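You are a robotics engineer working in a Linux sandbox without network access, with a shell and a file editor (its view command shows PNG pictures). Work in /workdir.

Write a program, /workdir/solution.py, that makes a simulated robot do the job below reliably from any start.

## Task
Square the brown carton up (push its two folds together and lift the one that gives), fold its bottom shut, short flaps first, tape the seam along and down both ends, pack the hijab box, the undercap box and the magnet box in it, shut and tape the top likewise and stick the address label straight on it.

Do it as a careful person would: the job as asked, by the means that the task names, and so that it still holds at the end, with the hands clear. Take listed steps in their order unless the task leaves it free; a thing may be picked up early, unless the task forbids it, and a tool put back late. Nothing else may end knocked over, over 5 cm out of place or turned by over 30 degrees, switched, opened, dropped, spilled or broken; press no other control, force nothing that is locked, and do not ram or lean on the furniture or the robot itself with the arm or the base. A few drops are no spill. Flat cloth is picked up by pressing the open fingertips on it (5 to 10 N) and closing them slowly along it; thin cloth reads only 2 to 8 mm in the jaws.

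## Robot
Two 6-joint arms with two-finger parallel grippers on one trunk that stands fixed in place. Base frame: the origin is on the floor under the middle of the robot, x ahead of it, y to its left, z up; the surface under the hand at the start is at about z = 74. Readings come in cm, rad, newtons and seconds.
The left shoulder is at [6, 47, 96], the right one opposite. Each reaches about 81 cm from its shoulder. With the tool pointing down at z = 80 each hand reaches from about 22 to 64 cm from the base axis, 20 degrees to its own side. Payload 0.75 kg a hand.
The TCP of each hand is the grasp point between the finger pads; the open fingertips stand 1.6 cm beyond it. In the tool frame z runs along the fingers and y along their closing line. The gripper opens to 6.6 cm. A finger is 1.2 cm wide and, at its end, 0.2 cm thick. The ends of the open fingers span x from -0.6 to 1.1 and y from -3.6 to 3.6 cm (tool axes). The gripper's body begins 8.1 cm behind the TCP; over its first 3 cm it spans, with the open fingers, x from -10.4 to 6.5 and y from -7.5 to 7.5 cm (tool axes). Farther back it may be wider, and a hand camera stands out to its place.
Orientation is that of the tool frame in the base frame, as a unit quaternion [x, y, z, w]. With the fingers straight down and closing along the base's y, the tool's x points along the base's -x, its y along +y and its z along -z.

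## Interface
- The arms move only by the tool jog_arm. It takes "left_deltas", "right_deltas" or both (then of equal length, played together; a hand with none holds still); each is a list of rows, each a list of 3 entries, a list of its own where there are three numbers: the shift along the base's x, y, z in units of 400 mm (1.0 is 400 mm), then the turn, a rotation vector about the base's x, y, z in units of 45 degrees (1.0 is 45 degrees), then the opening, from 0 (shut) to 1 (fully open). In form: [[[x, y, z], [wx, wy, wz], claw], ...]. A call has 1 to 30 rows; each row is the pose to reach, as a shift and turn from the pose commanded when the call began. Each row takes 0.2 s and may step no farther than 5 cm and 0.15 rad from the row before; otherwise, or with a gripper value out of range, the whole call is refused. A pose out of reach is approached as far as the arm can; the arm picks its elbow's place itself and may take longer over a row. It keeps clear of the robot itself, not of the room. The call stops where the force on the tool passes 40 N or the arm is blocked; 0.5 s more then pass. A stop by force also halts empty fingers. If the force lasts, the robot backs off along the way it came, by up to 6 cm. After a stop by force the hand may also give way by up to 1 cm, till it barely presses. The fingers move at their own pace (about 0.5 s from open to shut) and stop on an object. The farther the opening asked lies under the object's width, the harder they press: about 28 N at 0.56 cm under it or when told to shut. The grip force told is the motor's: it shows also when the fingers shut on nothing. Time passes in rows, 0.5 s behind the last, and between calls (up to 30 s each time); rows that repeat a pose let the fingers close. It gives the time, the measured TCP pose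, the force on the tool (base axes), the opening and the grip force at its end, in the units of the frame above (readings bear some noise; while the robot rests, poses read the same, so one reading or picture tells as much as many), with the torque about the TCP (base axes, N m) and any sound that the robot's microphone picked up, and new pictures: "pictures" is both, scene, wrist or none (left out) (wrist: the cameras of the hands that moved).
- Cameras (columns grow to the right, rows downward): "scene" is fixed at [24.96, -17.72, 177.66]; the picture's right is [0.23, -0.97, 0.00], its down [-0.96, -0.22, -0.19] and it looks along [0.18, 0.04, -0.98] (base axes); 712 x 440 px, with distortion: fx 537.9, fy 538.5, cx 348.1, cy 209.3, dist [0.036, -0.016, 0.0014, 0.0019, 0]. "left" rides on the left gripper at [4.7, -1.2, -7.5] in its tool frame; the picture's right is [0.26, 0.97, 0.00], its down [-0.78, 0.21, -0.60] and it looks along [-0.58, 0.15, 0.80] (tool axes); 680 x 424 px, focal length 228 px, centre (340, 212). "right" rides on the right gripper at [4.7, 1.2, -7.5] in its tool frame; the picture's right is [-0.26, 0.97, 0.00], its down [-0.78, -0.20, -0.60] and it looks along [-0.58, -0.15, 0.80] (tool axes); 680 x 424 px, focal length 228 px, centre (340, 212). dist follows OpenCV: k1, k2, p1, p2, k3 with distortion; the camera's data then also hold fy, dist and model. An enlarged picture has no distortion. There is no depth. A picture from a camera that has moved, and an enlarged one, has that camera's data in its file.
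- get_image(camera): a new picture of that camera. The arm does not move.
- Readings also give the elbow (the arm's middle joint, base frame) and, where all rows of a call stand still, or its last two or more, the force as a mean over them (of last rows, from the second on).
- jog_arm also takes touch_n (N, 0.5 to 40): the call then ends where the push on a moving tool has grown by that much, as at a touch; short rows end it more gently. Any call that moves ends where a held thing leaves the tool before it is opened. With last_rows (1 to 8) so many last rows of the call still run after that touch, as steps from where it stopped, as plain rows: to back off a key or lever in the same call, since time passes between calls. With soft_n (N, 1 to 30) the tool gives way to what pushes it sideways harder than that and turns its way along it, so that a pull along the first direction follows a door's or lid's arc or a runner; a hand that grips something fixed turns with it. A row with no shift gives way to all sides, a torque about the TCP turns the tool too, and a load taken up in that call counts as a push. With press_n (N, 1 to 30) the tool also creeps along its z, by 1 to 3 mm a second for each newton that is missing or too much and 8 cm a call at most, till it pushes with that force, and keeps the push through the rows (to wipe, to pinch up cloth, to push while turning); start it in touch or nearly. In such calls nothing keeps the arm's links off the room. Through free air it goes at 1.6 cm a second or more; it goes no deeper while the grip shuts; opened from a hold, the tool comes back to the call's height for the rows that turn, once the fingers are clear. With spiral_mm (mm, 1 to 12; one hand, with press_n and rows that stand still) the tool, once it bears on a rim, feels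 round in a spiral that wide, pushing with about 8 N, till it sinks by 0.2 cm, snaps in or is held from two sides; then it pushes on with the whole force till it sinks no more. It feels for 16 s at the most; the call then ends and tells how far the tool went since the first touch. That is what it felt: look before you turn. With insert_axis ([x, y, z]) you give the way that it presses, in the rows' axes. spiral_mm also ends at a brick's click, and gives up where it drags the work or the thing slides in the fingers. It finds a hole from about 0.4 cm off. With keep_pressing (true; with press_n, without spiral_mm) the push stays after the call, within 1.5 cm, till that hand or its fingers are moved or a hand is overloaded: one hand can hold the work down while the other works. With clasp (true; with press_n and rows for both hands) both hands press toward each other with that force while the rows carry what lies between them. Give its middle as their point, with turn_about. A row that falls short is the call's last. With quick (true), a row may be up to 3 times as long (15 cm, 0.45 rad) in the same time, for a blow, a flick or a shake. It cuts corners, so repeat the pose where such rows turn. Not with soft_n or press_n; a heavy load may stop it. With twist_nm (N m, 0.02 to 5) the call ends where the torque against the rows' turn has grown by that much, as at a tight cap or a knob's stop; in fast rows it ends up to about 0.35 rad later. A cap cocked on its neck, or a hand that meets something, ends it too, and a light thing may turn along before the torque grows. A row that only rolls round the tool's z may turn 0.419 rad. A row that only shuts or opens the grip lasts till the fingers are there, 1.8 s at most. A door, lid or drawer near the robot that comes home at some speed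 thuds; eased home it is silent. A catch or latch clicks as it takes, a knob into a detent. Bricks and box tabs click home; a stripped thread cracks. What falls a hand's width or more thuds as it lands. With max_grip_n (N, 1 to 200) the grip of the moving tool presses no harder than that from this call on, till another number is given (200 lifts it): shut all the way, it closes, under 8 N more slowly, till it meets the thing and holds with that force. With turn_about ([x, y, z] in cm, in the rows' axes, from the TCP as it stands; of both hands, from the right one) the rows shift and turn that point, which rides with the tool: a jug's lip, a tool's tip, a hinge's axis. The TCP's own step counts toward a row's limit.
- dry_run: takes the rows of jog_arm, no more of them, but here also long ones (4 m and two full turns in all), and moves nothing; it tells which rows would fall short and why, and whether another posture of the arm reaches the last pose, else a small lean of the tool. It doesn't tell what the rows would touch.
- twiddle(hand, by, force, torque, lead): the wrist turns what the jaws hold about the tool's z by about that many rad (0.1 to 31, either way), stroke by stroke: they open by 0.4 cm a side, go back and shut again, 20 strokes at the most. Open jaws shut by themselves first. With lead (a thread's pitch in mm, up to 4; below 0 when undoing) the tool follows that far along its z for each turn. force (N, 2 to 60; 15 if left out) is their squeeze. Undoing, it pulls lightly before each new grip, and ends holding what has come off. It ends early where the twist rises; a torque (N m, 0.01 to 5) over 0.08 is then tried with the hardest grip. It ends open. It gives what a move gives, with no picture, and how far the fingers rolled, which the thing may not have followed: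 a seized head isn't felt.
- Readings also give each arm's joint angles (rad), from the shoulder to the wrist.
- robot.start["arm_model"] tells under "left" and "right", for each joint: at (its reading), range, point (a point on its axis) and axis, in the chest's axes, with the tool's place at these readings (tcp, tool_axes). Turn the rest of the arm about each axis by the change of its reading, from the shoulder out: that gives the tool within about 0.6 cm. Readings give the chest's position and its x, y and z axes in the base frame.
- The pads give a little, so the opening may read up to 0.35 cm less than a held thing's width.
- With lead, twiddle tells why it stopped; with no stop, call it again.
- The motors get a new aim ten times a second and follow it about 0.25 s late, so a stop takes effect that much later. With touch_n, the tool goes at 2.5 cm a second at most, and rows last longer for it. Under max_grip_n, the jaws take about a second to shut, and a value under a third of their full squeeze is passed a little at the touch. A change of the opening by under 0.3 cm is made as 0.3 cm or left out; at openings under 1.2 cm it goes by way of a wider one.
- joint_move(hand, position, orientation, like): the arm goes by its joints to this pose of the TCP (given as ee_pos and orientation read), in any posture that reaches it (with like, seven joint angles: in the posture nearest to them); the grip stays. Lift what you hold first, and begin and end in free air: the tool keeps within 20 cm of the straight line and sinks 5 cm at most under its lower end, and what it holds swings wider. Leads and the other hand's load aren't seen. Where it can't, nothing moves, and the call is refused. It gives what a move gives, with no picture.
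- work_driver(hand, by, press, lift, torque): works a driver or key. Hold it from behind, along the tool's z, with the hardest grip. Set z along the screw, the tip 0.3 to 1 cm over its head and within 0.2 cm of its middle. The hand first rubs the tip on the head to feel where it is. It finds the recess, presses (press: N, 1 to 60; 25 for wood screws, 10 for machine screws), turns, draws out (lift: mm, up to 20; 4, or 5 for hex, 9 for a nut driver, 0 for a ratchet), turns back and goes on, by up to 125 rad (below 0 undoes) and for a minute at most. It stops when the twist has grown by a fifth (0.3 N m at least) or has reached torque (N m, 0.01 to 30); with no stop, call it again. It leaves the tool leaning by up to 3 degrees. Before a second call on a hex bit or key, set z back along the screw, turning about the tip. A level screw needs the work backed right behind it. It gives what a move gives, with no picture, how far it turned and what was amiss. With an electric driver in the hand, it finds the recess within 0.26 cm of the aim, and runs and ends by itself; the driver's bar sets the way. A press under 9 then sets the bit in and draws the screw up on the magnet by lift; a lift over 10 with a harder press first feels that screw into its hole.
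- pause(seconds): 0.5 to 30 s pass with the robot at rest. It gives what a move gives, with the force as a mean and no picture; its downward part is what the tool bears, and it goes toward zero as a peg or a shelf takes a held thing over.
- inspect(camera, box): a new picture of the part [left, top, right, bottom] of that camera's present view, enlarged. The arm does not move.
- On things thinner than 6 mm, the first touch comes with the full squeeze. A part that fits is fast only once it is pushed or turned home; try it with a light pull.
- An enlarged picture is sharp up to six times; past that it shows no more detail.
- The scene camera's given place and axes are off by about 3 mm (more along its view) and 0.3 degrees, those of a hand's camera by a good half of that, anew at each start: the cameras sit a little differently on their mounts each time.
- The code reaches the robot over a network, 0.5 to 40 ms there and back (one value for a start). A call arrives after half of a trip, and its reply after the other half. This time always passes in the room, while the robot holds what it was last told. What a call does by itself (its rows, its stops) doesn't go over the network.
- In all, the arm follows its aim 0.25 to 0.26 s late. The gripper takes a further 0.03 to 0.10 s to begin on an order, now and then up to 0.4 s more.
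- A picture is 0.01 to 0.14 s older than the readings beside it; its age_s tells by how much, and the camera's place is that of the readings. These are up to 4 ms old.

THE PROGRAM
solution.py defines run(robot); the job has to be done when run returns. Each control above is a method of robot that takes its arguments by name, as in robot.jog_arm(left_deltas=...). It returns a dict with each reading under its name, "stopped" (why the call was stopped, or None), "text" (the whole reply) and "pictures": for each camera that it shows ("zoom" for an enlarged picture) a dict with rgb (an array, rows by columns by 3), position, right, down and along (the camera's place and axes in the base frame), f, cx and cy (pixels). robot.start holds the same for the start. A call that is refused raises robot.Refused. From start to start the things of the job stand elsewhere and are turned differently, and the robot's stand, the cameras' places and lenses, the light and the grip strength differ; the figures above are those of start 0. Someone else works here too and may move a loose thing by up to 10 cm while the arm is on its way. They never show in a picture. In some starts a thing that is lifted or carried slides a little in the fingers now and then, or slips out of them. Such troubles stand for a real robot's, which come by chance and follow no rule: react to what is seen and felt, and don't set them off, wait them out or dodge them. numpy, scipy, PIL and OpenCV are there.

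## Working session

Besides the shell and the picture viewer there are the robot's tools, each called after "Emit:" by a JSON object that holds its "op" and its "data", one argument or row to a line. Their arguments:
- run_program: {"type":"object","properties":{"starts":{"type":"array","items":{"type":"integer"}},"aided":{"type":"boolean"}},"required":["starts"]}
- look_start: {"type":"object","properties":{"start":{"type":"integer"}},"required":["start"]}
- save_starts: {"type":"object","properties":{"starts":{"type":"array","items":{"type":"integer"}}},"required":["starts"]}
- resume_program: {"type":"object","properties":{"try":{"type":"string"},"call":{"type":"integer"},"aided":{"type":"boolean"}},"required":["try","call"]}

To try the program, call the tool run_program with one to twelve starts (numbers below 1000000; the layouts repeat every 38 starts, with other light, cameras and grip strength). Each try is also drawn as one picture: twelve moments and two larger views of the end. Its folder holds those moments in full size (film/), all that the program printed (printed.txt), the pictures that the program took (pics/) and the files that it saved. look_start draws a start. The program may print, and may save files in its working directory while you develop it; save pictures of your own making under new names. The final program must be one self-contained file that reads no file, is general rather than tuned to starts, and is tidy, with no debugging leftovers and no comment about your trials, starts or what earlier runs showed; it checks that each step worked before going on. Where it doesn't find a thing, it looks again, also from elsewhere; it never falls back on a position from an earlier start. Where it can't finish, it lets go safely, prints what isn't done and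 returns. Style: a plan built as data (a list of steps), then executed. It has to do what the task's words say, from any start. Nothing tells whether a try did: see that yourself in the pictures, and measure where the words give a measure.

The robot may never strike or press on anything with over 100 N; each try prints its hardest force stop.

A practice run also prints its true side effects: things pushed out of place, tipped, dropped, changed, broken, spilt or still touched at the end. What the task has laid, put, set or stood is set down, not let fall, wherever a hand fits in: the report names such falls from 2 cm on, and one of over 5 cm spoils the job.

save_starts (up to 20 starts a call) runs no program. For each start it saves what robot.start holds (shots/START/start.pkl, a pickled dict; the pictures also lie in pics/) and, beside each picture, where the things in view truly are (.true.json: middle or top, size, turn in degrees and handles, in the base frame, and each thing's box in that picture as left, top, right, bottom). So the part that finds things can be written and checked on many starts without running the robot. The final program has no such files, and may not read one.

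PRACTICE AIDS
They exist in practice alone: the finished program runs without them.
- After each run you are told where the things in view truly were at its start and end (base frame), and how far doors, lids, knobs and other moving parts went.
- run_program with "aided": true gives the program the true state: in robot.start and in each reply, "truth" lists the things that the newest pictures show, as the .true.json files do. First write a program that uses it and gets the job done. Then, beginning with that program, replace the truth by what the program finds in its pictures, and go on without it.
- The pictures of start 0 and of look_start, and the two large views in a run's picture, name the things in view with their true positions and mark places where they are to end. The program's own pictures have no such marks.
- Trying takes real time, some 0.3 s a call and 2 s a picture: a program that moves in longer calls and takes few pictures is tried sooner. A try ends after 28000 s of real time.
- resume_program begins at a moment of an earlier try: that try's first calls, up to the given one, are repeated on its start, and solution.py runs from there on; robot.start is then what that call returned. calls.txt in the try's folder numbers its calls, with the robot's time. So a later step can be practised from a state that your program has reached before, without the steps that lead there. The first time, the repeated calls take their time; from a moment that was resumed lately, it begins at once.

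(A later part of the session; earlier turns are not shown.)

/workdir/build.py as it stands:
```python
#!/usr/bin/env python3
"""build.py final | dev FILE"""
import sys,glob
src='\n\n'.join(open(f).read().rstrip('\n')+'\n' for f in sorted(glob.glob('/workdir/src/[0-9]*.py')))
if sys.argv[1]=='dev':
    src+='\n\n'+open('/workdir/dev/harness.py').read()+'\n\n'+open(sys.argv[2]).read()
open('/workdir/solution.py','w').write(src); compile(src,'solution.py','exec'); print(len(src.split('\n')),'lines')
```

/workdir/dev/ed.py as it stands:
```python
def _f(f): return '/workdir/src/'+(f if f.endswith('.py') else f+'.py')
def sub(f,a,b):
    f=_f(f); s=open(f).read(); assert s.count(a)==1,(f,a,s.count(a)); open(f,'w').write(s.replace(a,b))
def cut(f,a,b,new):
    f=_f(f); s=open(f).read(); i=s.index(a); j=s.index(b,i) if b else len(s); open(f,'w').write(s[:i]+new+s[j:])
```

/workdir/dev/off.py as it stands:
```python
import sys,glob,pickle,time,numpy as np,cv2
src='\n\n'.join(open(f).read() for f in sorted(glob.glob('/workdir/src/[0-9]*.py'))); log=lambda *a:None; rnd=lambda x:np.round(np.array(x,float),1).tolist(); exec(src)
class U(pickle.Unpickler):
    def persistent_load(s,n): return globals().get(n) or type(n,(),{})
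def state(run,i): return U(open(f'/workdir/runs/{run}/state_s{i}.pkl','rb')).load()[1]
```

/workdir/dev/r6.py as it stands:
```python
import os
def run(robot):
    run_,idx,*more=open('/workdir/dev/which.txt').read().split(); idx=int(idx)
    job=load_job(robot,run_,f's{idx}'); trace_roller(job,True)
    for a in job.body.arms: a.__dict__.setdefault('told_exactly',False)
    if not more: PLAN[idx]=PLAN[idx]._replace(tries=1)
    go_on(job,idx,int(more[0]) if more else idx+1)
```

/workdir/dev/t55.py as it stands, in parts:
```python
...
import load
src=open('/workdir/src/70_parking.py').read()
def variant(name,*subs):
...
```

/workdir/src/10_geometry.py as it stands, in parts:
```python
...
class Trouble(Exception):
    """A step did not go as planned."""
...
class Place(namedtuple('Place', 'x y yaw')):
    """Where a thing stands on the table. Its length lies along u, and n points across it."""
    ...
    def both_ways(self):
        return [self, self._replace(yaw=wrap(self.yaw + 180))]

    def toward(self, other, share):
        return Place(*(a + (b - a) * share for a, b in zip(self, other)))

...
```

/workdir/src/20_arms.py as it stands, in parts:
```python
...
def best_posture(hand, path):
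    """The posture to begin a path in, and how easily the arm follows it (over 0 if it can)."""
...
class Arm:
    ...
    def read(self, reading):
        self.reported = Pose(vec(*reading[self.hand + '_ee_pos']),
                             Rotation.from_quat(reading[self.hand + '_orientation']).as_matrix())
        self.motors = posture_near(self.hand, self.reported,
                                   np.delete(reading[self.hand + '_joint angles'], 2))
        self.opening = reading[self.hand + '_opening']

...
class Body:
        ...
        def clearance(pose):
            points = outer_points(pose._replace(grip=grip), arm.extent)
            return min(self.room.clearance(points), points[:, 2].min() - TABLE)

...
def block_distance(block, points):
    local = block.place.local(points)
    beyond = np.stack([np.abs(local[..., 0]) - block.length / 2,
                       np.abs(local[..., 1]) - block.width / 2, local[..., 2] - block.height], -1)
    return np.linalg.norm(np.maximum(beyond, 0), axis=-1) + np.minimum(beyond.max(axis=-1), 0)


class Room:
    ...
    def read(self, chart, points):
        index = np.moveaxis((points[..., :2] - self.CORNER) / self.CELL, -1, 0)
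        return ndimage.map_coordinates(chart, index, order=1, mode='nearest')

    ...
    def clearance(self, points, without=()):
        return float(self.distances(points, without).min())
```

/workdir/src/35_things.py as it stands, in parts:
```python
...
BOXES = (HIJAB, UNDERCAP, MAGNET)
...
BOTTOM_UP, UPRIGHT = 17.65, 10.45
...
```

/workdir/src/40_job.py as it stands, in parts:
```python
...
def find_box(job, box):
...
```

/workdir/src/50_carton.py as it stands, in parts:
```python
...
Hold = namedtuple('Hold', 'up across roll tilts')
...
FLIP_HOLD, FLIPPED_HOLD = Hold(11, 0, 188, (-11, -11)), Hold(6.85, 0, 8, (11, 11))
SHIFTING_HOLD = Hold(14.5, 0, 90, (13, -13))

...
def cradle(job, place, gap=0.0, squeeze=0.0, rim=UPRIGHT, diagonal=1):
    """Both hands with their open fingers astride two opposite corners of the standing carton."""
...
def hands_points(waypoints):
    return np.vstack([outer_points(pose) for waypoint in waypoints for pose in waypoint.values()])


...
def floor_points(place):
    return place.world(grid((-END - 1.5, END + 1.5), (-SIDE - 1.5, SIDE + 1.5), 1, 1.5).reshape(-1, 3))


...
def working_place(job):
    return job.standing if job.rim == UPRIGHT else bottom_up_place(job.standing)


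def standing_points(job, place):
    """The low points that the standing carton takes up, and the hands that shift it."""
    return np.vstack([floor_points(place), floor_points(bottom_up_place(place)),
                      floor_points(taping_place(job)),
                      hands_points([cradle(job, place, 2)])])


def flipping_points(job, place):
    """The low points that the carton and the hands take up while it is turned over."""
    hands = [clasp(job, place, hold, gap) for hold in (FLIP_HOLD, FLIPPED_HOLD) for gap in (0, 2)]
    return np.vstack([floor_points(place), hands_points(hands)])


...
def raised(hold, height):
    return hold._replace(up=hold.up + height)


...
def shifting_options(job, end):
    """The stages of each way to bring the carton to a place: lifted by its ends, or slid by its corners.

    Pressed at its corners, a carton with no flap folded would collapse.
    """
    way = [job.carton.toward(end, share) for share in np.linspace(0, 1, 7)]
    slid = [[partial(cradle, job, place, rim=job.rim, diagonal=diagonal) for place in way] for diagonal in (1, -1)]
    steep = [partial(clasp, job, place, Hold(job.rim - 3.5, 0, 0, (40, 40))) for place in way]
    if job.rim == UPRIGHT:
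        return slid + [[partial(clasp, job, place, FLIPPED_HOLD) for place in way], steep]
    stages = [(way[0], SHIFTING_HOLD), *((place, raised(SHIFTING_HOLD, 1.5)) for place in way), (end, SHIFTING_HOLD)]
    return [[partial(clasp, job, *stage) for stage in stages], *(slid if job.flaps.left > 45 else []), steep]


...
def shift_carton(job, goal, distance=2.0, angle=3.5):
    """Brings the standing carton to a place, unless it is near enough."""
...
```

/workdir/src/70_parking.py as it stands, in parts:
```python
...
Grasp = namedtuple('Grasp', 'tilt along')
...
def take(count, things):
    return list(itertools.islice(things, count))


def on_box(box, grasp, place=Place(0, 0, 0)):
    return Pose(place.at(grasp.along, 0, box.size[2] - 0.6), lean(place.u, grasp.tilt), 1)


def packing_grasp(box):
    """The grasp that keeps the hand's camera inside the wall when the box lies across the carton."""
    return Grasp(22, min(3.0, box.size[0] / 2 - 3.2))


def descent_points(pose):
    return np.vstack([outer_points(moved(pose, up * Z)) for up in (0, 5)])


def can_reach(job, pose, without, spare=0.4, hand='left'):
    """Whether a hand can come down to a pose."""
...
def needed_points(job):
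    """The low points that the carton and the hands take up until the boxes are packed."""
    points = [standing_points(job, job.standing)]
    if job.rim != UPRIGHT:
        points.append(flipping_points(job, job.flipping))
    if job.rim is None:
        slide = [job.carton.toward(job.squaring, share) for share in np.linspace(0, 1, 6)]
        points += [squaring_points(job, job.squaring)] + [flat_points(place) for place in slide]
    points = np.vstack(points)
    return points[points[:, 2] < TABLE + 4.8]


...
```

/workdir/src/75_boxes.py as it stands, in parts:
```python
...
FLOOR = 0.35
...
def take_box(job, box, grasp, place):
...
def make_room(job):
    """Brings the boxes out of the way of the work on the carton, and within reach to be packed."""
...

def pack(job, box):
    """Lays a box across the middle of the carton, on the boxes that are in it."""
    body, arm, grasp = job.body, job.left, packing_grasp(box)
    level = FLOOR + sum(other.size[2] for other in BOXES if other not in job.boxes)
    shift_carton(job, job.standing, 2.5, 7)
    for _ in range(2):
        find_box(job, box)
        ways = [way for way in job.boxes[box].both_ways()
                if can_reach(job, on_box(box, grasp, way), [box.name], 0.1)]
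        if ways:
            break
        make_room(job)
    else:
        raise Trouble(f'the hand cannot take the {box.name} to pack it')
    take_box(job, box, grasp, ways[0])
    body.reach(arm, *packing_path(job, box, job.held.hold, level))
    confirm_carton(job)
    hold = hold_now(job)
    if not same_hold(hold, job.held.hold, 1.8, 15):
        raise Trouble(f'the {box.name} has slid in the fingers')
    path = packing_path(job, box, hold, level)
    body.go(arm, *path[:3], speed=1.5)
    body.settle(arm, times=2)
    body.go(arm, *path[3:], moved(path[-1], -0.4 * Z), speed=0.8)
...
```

```bash
cd /workdir/dev; python - <<'E'
from ed import *
sub('75_boxes','''def pack(job, box):
    """Lays a box across the middle of the carton, on the boxes that are in it."""
    body, arm, grasp = job.body, job.left, packing_grasp(box)
    level = FLOOR + sum(other.size[2] for other in BOXES if other not in job.boxes)
    shift_carton(job, job.standing, 2.5, 7)
    for _ in range(2):
        find_box(job, box)
        ways = [way for way in job.boxes[box].both_ways()
                if can_reach(job, on_box(box, grasp, way), [box.name], 0.1)]
        if ways:
            break
        make_room(job)
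    else:
        raise Trouble(f'the hand cannot take the {box.name} to pack it')
    take_box(job, box, grasp, ways[0])
''','''def packing_grasps(job, box):
    """The grasps that take a box to be packed, each with its way round. The last may brush a flap."""
    best, carton = packing_grasp(box), job.room.blocks['carton']
    for spare, tilt, along, way in itertools.product((0.1, -0.8), (0, -4, 4), (0, 0.6, -0.6),
                                                     job.boxes[box].both_ways()):
        grasp = Grasp(best.tilt + tilt, best.along + along)
        pose = on_box(box, grasp, way)
        if (block_distance(carton, descent_points(pose)).min() > spare
                and can_reach(job, pose, [box.name, 'carton'], 0.1)):
            yield grasp, way


def pack(job, box):
    """Lays a box across the middle of the carton, on the boxes that are in it."""
    body, arm = job.body, job.left
    level = FLOOR + sum(other.size[2] for other in BOXES if other not in job.boxes)
    for _ in range(3):
        shift_carton(job, job.standing, 2.5, 7)
        find_box(job, box)
        grasps = take(1, packing_grasps(job, box))
        if grasps:
            break
        make_room(job)
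    else:
        raise Trouble(f'the hand cannot take the {box.name} to pack it')
    take_box(job, box, *grasps[0])
''')
sub('70_parking','''    points = [standing_points(job, job.standing)]
    if job.rim != UPRIGHT:
        points.append(flipping_points(job, job.flipping))
''','''    if job.rim == UPRIGHT:
        points = [floor_points(job.standing), hands_points([cradle(job, job.standing, 2)])]
    else:
        points = [standing_points(job, job.standing), flipping_points(job, job.flipping)]
''')
E
cd ..; python build.py dev dev/r6.py; echo 185_start33 4 5 > dev/which.txt; grep '>>' runs/185_start33/log.txt runs/185_start30/log.txt
```

```text
3166 lines
runs/185_start33/log.txt:>> 0 find the things call 0 t=0 15:37:20
runs/185_start33/log.txt:>> 1 move the boxes out of the way call 72 t=123 15:38:57
runs/185_start33/log.txt:>> 2 square the carton up call 139 t=218 15:41:00
runs/185_start33/log.txt:>> 3 stand the carton bottom up call 189 t=321 15:42:17
runs/185_start33/log.txt:>> 4 fold the short bottom flaps call 206 t=364 15:43:32
runs/185_start30/log.txt:>> 0 find the things call 0 t=0 15:37:21
runs/185_start30/log.txt:>> 1 move the boxes out of the way call 63 t=90 15:38:28
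runs/185_start30/log.txt:>> 2 square the carton up call 115 t=174 15:40:23
```

Emit:
{"op": "resume_program", "data": {
  "try": "185_start33",
  "call": 206,
  "aided": true
}}

```text
start 33: the program ran to its end; ended at 475 s after 19 calls; force stops 0; side effects: none; picture: runs/186_start33/film.png
truly, at the start (base frame, cm): brown carton middle [44.0, -10.5, 74.2], turned -90.0 degrees; hijab box middle [36.2, 6.2, 75.9], turned 179.0 degrees; brown carton inside top [39.5, -10.5, 81.8], turned -90.0 degrees; undercap box middle [36.0, 16.8, 75.7], turned -3.0 degrees; magnet box middle [47.8, 5.0, 75.3], turned 88.0 degrees; address label middle [56.0, 19.0, 81.5], turned -90.0 degrees; label feeder middle [58.6, 19.0, 77.7], turned -90.0 degrees; brown carton left wall middle [44.0, -7.0, 74.8], turned to 2.0 degrees (shut 90.0, open 0.0); brown carton left bottom flap middle [35.5, -7.0, 74.8], turned to 0.0 degrees (shut 90.0, open 0.0); rung bracket middle [38.3, 35.5, 76.1], turned -90.0 degrees; rung bracket middle [44.1, 35.5, 76.1], turned -86.0 degrees; rung bracket middle [32.5, 35.5, 76.1], turned -94.0 degrees; brown carton left top flap middle [52.5, -7.0, 74.8], turned to 0.0 degrees (shut 90.0, open 0.0); brown carton front bottom flap middle [35.1, -10.5, 74.2], turned to 0.0 degrees (shut 90.0, open 0.0); rung bracket middle [49.9, 35.5, 76.1], turned -94.0 degrees; brown carton front top flap middle [52.9, -10.5, 74.2], turned to 0.0 degrees (shut 90.0, open 0.0)
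truly, at the end (base frame, cm): brown carton middle [34.3, -12.4, 86.6], turned 3.0 degrees; hijab box middle [43.5, 27.0, 75.9], turned -164.0 degrees; brown carton inside top [33.8, -4.8, 91.1], turned 3.0 degrees; undercap box middle [30.5, 26.0, 75.7], turned -103.0 degrees; magnet box middle [40.1, 17.7, 75.3], turned -164.0 degrees; address label middle [56.0, 19.0, 81.5], turned -90.0 degrees; rung bracket middle [32.5, 35.5, 76.1], turned -94.0 degrees; rung bracket middle [38.3, 35.5, 76.1], turned -90.0 degrees; rung bracket middle [44.1, 35.5, 76.1], turned -86.0 degrees; rung middle [46.5, 40.7, 75.9], turned 0.0 degrees; rung middle [46.5, 45.5, 75.9], turned 0.0 degrees; rung bracket middle [49.9, 35.5, 76.1], turned -94.0 degrees; brown carton back bottom flap middle [39.7, 1.9, 95.5], turned to 0.0 degrees (shut 90.0, open 0.0); rung rest middle [46.5, 45.5, 75.0], turned -90.0 degrees; rung middle [46.5, 50.3, 75.9], turned 0.0 degrees; red tape gun middle [47.4, -51.6, 76.9], turned 10.0 degrees
truly, parts that move: brown carton left wall turns from 90 (shut) to 0 (open) degrees: 2 at the start, 2 to 135 on the way, 65.4 at the end; brown carton left bottom flap turns from 90 (shut) to 0 (open) degrees: 0 at the start, 0 to 0.1 on the way, 0 at the end; brown carton left top flap turns from 90 (shut) to 0 (open) degrees: 0 at the start, 0 to 0 on the way, -0 at the end; brown carton front bottom flap turns from 90 (shut) to 0 (open) degrees: 0 at the start, 0 to 2.4 on the way, 1 at the end; brown carton front top flap turns from 90 (shut) to 0 (open) degrees: 0 at the start, 0 to 1.3 on the way, 0.8 at the end; brown carton back bottom flap turns from 90 (shut) to 0 (open) degrees: 0 at the start, 0 to 0 on the way, 0 at the end; brown carton back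 wall turns from 90 (shut) to 0 (open) degrees: 178 at the start, 45 to 178 on the way, 114.6 at the end; brown carton back top flap turns from 90 (shut) to 0 (open) degrees: 0 at the start, 0 to 1.1 on the way, 0.9 at the end
Trying to fold the short bottom flaps: the right arm cannot reach that.
Trying to fold the short bottom flaps: the right arm cannot reach that.
Trying to fold the short bottom flaps: the right arm cannot reach that.
Trying to fold the short bottom flaps: the right arm cannot reach that.
UNDONE fold the short bottom flaps
```

```bash
cd /workdir; ./lg 186_start33 200 | tail; ./lg 185_start33 220 | sed -n '/>> 3/,$p' | head -14; ls runs/186_start33/pics | tail
```

```text
   stand None TRUE [33.9 -4.9 3] {fbf: 1} (86.6 90)
   stand ([37.2 -5 3.5] (0 0 0 0 24)) TRUE [33.9 -4.9 3] {fbf: 1} (86.6 90)
XX call 221 Trouble(the right arm cannot reach that) travel:524 < move_carton:1682 < shift_carton:1786 < fold_short_flaps:1810
   stand ([37 -5 3.1] (0 0 0 0 24)) TRUE [33.9 -4.9 3] {fbf: 1} (86.6 90)
XX call 222 Trouble(the right arm cannot reach that) travel:524 < move_carton:1682 < shift_carton:1786 < fold_short_flaps:1810
   stand ([37 -5 3.3] (0 0 0 0 24)) TRUE [33.9 -4.9 3] {fbf: 1} (86.6 90)
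XX call 223 Trouble(the right arm cannot reach that) travel:524 < move_carton:1682 < shift_carton:1786 < fold_short_flaps:1810
   stand ([37 -5 3.3] (0 0 0 0 24)) TRUE [33.9 -4.9 3] {fbf: 1} (86.6 90)
XX call 224 Trouble(the right arm cannot reach that) travel:524 < move_carton:1682 < shift_carton:1786 < fold_short_flaps:1810
END [fold the short bottom flaps] 475.1
>> 3 stand the carton bottom up call 189 t=321
   lying ([42.6 -10.8 -91.5] 90) TRUE [42.3 -11.6 -92] {rbf: 0 rw: 93} (74.2 0)
   confirm [-0.1 0 0] 0 0.62 0.63
   squeeze 5 missing -0.1 F [0.8 4.5 -0.8] [-0.1 -5.8 -0.2] lag [0.1 0.1] give 0.23 0.19
   stand ([31.4 -10.7 -51.2] (0 0 0 0 0)) TRUE [31.1 -10.6 -51] {rbf: 0 fbf: 1 rw: 88} (86.6 90)
>> 4 fold the short bottom flaps call 206 t=364
   stand ([31.4 -10.7 -51.2] (0 0 0 0 0)) TRUE [31.1 -10.6 -51] {rbf: 0 fbf: 1 rw: 88} (86.6 90)
   confirm [-0.1 0.1 0] -1 0.5 0.51
   !! call 212  left hand out of reach approached as far as the arm can: row 5 (row 5: the arm would meet the robots body; short by 1.3 cm and 0 rad)
XX call 212 Trouble(the arm stopped (a pose was out of reach)) move:436 < move_carton:1679 < shift_carton:1780 < fold_short_flaps:1804
   !! call 213  left hand out of reach approached as far as the arm can: row 1 (row 1: the arm would meet the robots body; short by 1.2 cm and 0.017 rad)
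   stand ([31.4 -10.7 -51.2] (0 0 0 0 0)) TRUE [31.1 -10.6 -51] {rbf: 0 fbf: 1 rw: 88} (86.6 90)
   confirm [-0.1 0.1 0] -1 0.5 0.52
   !! call 225 stopped in row 5 (left hand): the force on the tool passed its limit at 42 N (hand on the robots body) 
245_scene.json
245_scene.png
257_zoom.json
257_zoom.png
258_zoom.json
258_zoom.png
260_zoom.json
260_zoom.png
261_zoom.json
261_zoom.png
```

View /workdir/runs/186_start33/film.png

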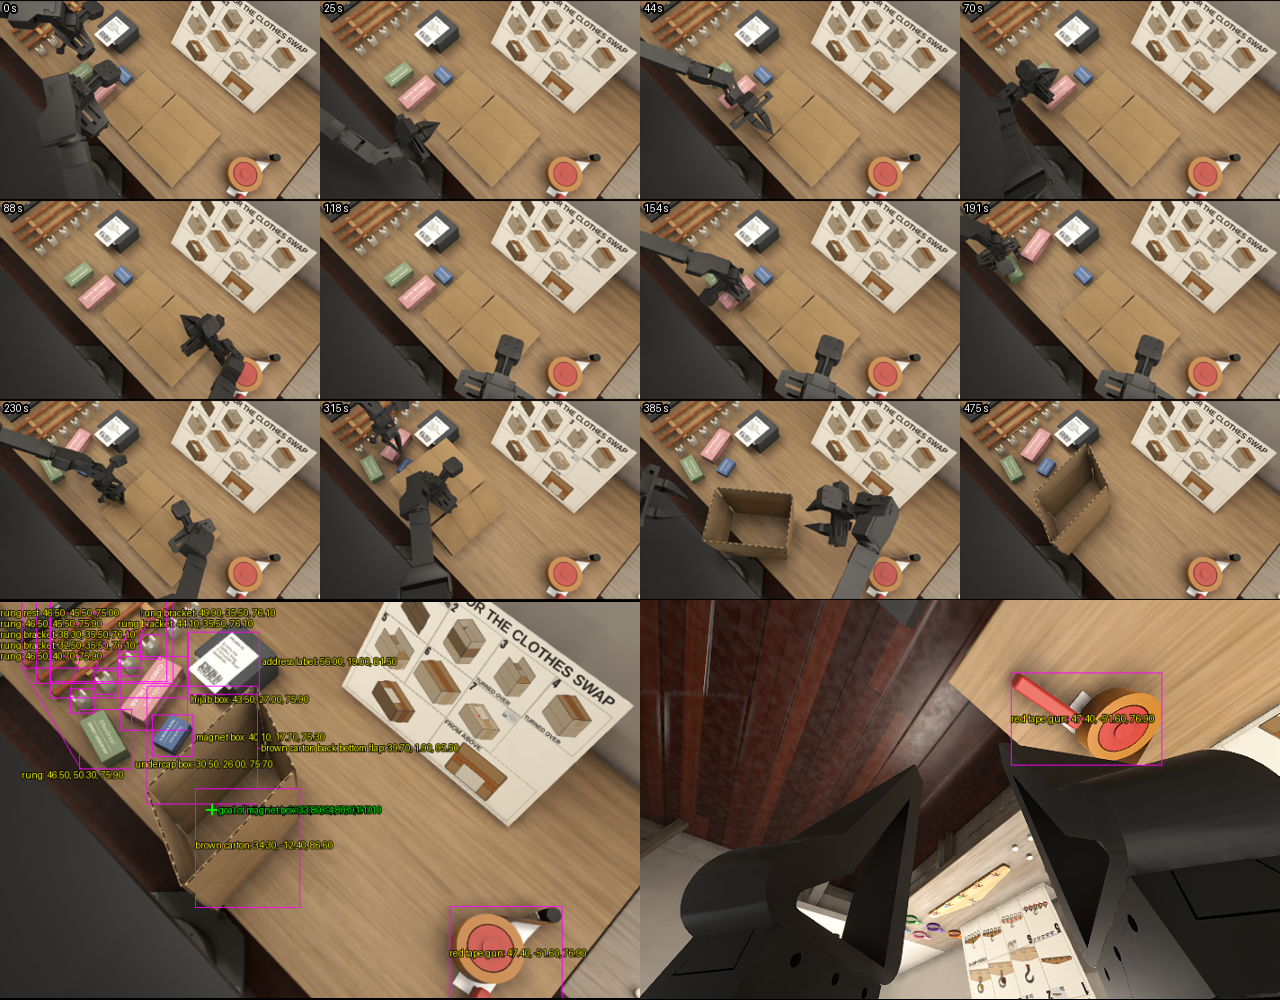

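```bash
cd /workdir/dev; python - <<'E'
from ed import *
sub('50_carton','''    steep = [partial(clasp, job, place, Hold(job.rim - 3.5, 0, 0, (40, 40))) for place in way]
    if job.rim == UPRIGHT:
        return slid + [[partial(clasp, job, place, FLIPPED_HOLD) for place in way], steep]
    stages = [(way[0], SHIFTING_HOLD), *((place, raised(SHIFTING_HOLD, 1.5)) for place in way), (end, SHIFTING_HOLD)]
    return [[partial(clasp, job, *stage) for stage in stages], *(slid if job.flaps.left > 45 else []), steep]
''','''    if job.rim == UPRIGHT:
        return slid + [[partial(clasp, job, place, FLIPPED_HOLD) for place in way]]
    carried = [[partial(clasp, job, *stage) for stage in
                ((way[0], hold), *((place, raised(hold, 1.5)) for place in way), (end, hold))]
               for hold in SHIFTING_HOLDS]
    return carried[:1] + (slid if job.flaps.left > 45 else []) + carried[1:]
''')
sub('50_carton',"SHIFTING_HOLD = Hold(14.5, 0, 90, (13, -13))","SHIFTING_HOLDS = Hold(14.5, 0, 90, (13, -13)), Hold(16.2, 0, 180, (-13, -13))")
E
cd ..; cat > dev/t50.py <<'E'
exec(open('/workdir/dev/off.py').read())
job=state('185_start33',4)
goal=working_place(job)
print(job.carton,goal)
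for c in (job.carton, Place(29,-8,-51), Place(31,-2,-51),Place(44,2,-51),Place(44,-12,-51),Place(33,-14,-51),Place(37,2,-51),Place(45,-6,-51),Place(37,-14,-30),Place(37,-6,-80)):
  job.carton=c
  print(c)
  for end in (job.carton.toward(goal, share) for share in (1, 0.3)):
    for stages in shifting_options(job,end):
        waypoints = [stages[0](4)] + [stage() for stage in stages]
        room = job.room.clearance(hands_points(waypoints), ['carton'])
        print('   ',round(room,1),[round(best_posture(arm.hand, [waypoint[arm] for waypoint in waypoints])[1],2) for arm in job.body.arms],end='')
  print()
E
python dev/t50.py
```

```text
Place(x=np.float64(31.4), y=np.float64(-10.668), yaw=np.float64(-51.16197871329344)) Place(x=37, y=-6, yaw=np.float64(-52.0))
Place(x=np.float64(31.4), y=np.float64(-10.668), yaw=np.float64(-51.16197871329344))
    -3.5 [np.float64(0.37), np.float64(0.23)]    -2.3 [np.float64(0.18), np.float64(0.24)]    -3.5 [np.float64(0.37), np.float64(0.32)]    -2.3 [np.float64(0.41), np.float64(0.3)]
Place(x=29, y=-8, yaw=-51)
    -3.5 [np.float64(0.28), np.float64(0.23)]    -2.3 [np.float64(0.18), np.float64(0.24)]    -3.5 [np.float64(0.28), np.float64(0.34)]    -2.3 [np.float64(0.44), np.float64(0.36)]
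Place(x=31, y=-2, yaw=-51)
    -3.5 [np.float64(0.11), np.float64(0.23)]    -2.3 [np.float64(0.18), np.float64(0.24)]    -3.5 [np.float64(0.11), np.float64(0.29)]    -2.3 [np.float64(0.32), np.float64(0.32)]
Place(x=44, y=2, yaw=-51)
    0.5 [np.float64(0.25), -0.32]    -1.4 [np.float64(-0.35), -0.72]    0.5 [np.float64(0.25), -0.32]    1.8 [np.float64(-0.21), -0.72]
Place(x=44, y=-12, yaw=-51)
    0.5 [np.float64(0.41), -0.06]    -1.4 [np.float64(0.13), -0.42]    0.5 [np.float64(0.45), -0.06]    1.8 [np.float64(0.13), -0.42]
Place(x=33, y=-14, yaw=-51)
    -3.5 [np.float64(0.41), np.float64(0.23)]    -2.3 [np.float64(0.18), np.float64(0.23)]    -3.5 [np.float64(0.47), np.float64(0.27)]    -2.3 [np.float64(0.41), np.float64(0.23)]
Place(x=37, y=2, yaw=-51)
    -1.0 [np.float64(0.09), np.float64(0.1)]    -2.3 [np.float64(0.04), -0.07]    -1.0 [np.float64(0.09), np.float64(0.1)]    -2.3 [np.float64(0.04), -0.07]
Place(x=45, y=-6, yaw=-51)
    0.5 [np.float64(0.41), -0.23]    -1.4 [np.float64(-0.11), -0.61]    0.6 [np.float64(0.43), -0.23]    0.0 [np.float64(-0.11), -0.61]
Place(x=37, y=-14, yaw=-30)
    -3.5 [np.float64(0.39), -0.44]    -2.3 [np.float64(0.18), -0.72]    -3.5 [np.float64(0.39), -0.44]    -2.3 [np.float64(0.43), -0.72]
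Place(x=37, y=-6, yaw=-80)
    0.5 [np.float64(0.34), np.float64(0.23)]    -1.4 [np.float64(-0.35), np.float64(0.24)]    3.5 [np.float64(0.46), np.float64(0.44)]    4.9 [np.float64(0.37), np.float64(0.53)]
```

```bash
cd /workdir/dev; python - <<'E'
from ed import *
sub('50_carton',"Hold(16.2, 0, 180, (-13, -13))","Hold(16, 0, 0, (13, 13))")
E
cd ..; python dev/t50.py | sed 's/np.float64//g'; python build.py dev dev/r6.py
```

```text
Place(x=(31.4), y=(-10.668), yaw=(-51.16197871329344)) Place(x=37, y=-6, yaw=(-52.0))
Place(x=(31.4), y=(-10.668), yaw=(-51.16197871329344))
    -3.5 [(0.37), (0.23)]    1.1 [(0.68), (0.24)]    -3.5 [(0.37), (0.32)]    1.1 [(0.69), (0.3)]
Place(x=29, y=-8, yaw=-51)
    -3.5 [(0.28), (0.23)]    1.1 [(0.59), (0.24)]    -3.5 [(0.28), (0.34)]    1.1 [(0.59), (0.36)]
Place(x=31, y=-2, yaw=-51)
    -3.5 [(0.11), (0.23)]    1.1 [(0.38), (0.24)]    -3.5 [(0.11), (0.29)]    1.1 [(0.38), (0.32)]
Place(x=44, y=2, yaw=-51)
    0.5 [(0.25), -0.32]    1.5 [(0.44), -0.72]    0.5 [(0.25), -0.32]    3.7 [(0.44), -0.72]
Place(x=44, y=-12, yaw=-51)
    0.5 [(0.41), -0.06]    1.5 [(0.51), -0.42]    0.5 [(0.45), -0.06]    2.5 [(0.51), -0.42]
Place(x=33, y=-14, yaw=-51)
    -3.5 [(0.41), (0.23)]    1.1 [(0.63), (0.23)]    -3.5 [(0.47), (0.27)]    1.1 [(0.63), (0.23)]
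Place(x=37, y=2, yaw=-51)
    -1.0 [(0.09), (0.1)]    1.1 [(0.3), -0.07]    -1.0 [(0.09), (0.1)]    1.1 [(0.3), -0.07]
Place(x=45, y=-6, yaw=-51)
    0.5 [(0.41), -0.23]    0.0 [(0.59), -0.61]    0.6 [(0.43), -0.23]    0.0 [(0.59), -0.61]
Place(x=37, y=-14, yaw=-30)
    -3.5 [(0.39), -0.44]    1.1 [(0.47), -0.72]    -3.5 [(0.39), -0.44]    1.1 [(0.47), -0.72]
Place(x=37, y=-6, yaw=-80)
    0.5 [(0.34), (0.23)]    1.5 [(0.67), (0.24)]    3.5 [(0.46), (0.44)]    6.1 [(0.7), (0.47)]
3167 lines
```

Emit:
{"op": "resume_program", "data": {
  "try": "185_start33",
  "call": 206,
  "aided": true
}}

```text
start 33: the program ran to its end; ended at 454 s after 32 calls; force stops 0; side effects: none; picture: runs/187_start33/film.png
truly, at the start (base frame, cm): brown carton middle [44.0, -10.5, 74.2], turned -90.0 degrees; hijab box middle [36.2, 6.2, 75.9], turned 179.0 degrees; brown carton inside top [39.5, -10.5, 81.8], turned -90.0 degrees; undercap box middle [36.0, 16.8, 75.7], turned -3.0 degrees; magnet box middle [47.8, 5.0, 75.3], turned 88.0 degrees; address label middle [56.0, 19.0, 81.5], turned -90.0 degrees; label feeder middle [58.6, 19.0, 77.7], turned -90.0 degrees; brown carton left wall middle [44.0, -7.0, 74.8], turned to 2.0 degrees (shut 90.0, open 0.0); brown carton left bottom flap middle [35.5, -7.0, 74.8], turned to 0.0 degrees (shut 90.0, open 0.0); rung bracket middle [38.3, 35.5, 76.1], turned -90.0 degrees; rung bracket middle [44.1, 35.5, 76.1], turned -86.0 degrees; rung bracket middle [32.5, 35.5, 76.1], turned -94.0 degrees; brown carton left top flap middle [52.5, -7.0, 74.8], turned to 0.0 degrees (shut 90.0, open 0.0); brown carton front bottom flap middle [35.1, -10.5, 74.2], turned to 0.0 degrees (shut 90.0, open 0.0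); rung bracket middle [49.9, 35.5, 76.1], turned -94.0 degrees; brown carton front top flap middle [52.9, -10.5, 74.2], turned to 0.0 degrees (shut 90.0, open 0.0)
truly, at the end (base frame, cm): brown carton middle [31.0, -11.0, 86.6], turned -51.0 degrees; hijab box middle [43.5, 27.0, 75.9], turned -164.0 degrees; brown carton inside top [36.9, -6.2, 91.1], turned -51.0 degrees; undercap box middle [30.5, 26.0, 75.7], turned -103.0 degrees; magnet box middle [40.1, 17.7, 75.3], turned -164.0 degrees; address label middle [56.0, 19.0, 81.5], turned -90.0 degrees; rung bracket middle [32.5, 35.5, 76.1], turned -94.0 degrees; rung bracket middle [38.3, 35.5, 76.1], turned -90.0 degrees; brown carton front bottom flap middle [31.0, -11.0, 95.5], turned to 1.0 degrees (shut 90.0, open 0.0); rung bracket middle [44.1, 35.5, 76.1], turned -86.0 degrees; brown carton right bottom flap middle [41.7, -12.0, 91.0], turned to 94.6 degrees (shut 90.0, open 0.0); rung middle [46.5, 40.7, 75.9], turned 0.0 degrees; red tape gun middle [47.4, -51.6, 76.9], turned 10.0 degrees; brown carton right wall middle [44.1, -15.0, 86.6], turned to 88.9 degrees (shut 90.0, open 0.0); rung middle [46.5, 45.5, 75.9], turned 0.0 degrees; rung bracket middle [49.9, 35.5, 76.1], turned -94.0 degrees
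truly, parts that move: brown carton left wall turns from 90 (shut) to 0 (open) degrees: 2 at the start, 2 to 89.4 on the way, 88.9 at the end; brown carton left bottom flap turns from 90 (shut) to 0 (open) degrees: 0 at the start, 0 to 154.2 on the way, 93.1 at the end; brown carton left top flap turns from 90 (shut) to 0 (open) degrees: 0 at the start, 0 to 0 on the way, -0 at the end; brown carton front bottom flap turns from 90 (shut) to 0 (open) degrees: 0 at the start, 0 to 1 on the way, 1 at the end; brown carton front top flap turns from 90 (shut) to 0 (open) degrees: 0 at the start, 0 to 1.3 on the way, 1.2 at the end; brown carton right bottom flap turns from 90 (shut) to 0 (open) degrees: 0 at the start, 0 to 156.1 on the way, 94.6 at the end; brown carton right wall turns from 90 (shut) to 0 (open) degrees: 88.3 at the start, 88.3 to 89.4 on the way, 88.9 at the end; brown carton right top flap turns from 90 (shut) to 0 (open) degrees: 0 at the start, 0 to 0 on the way, 0 at the end
```

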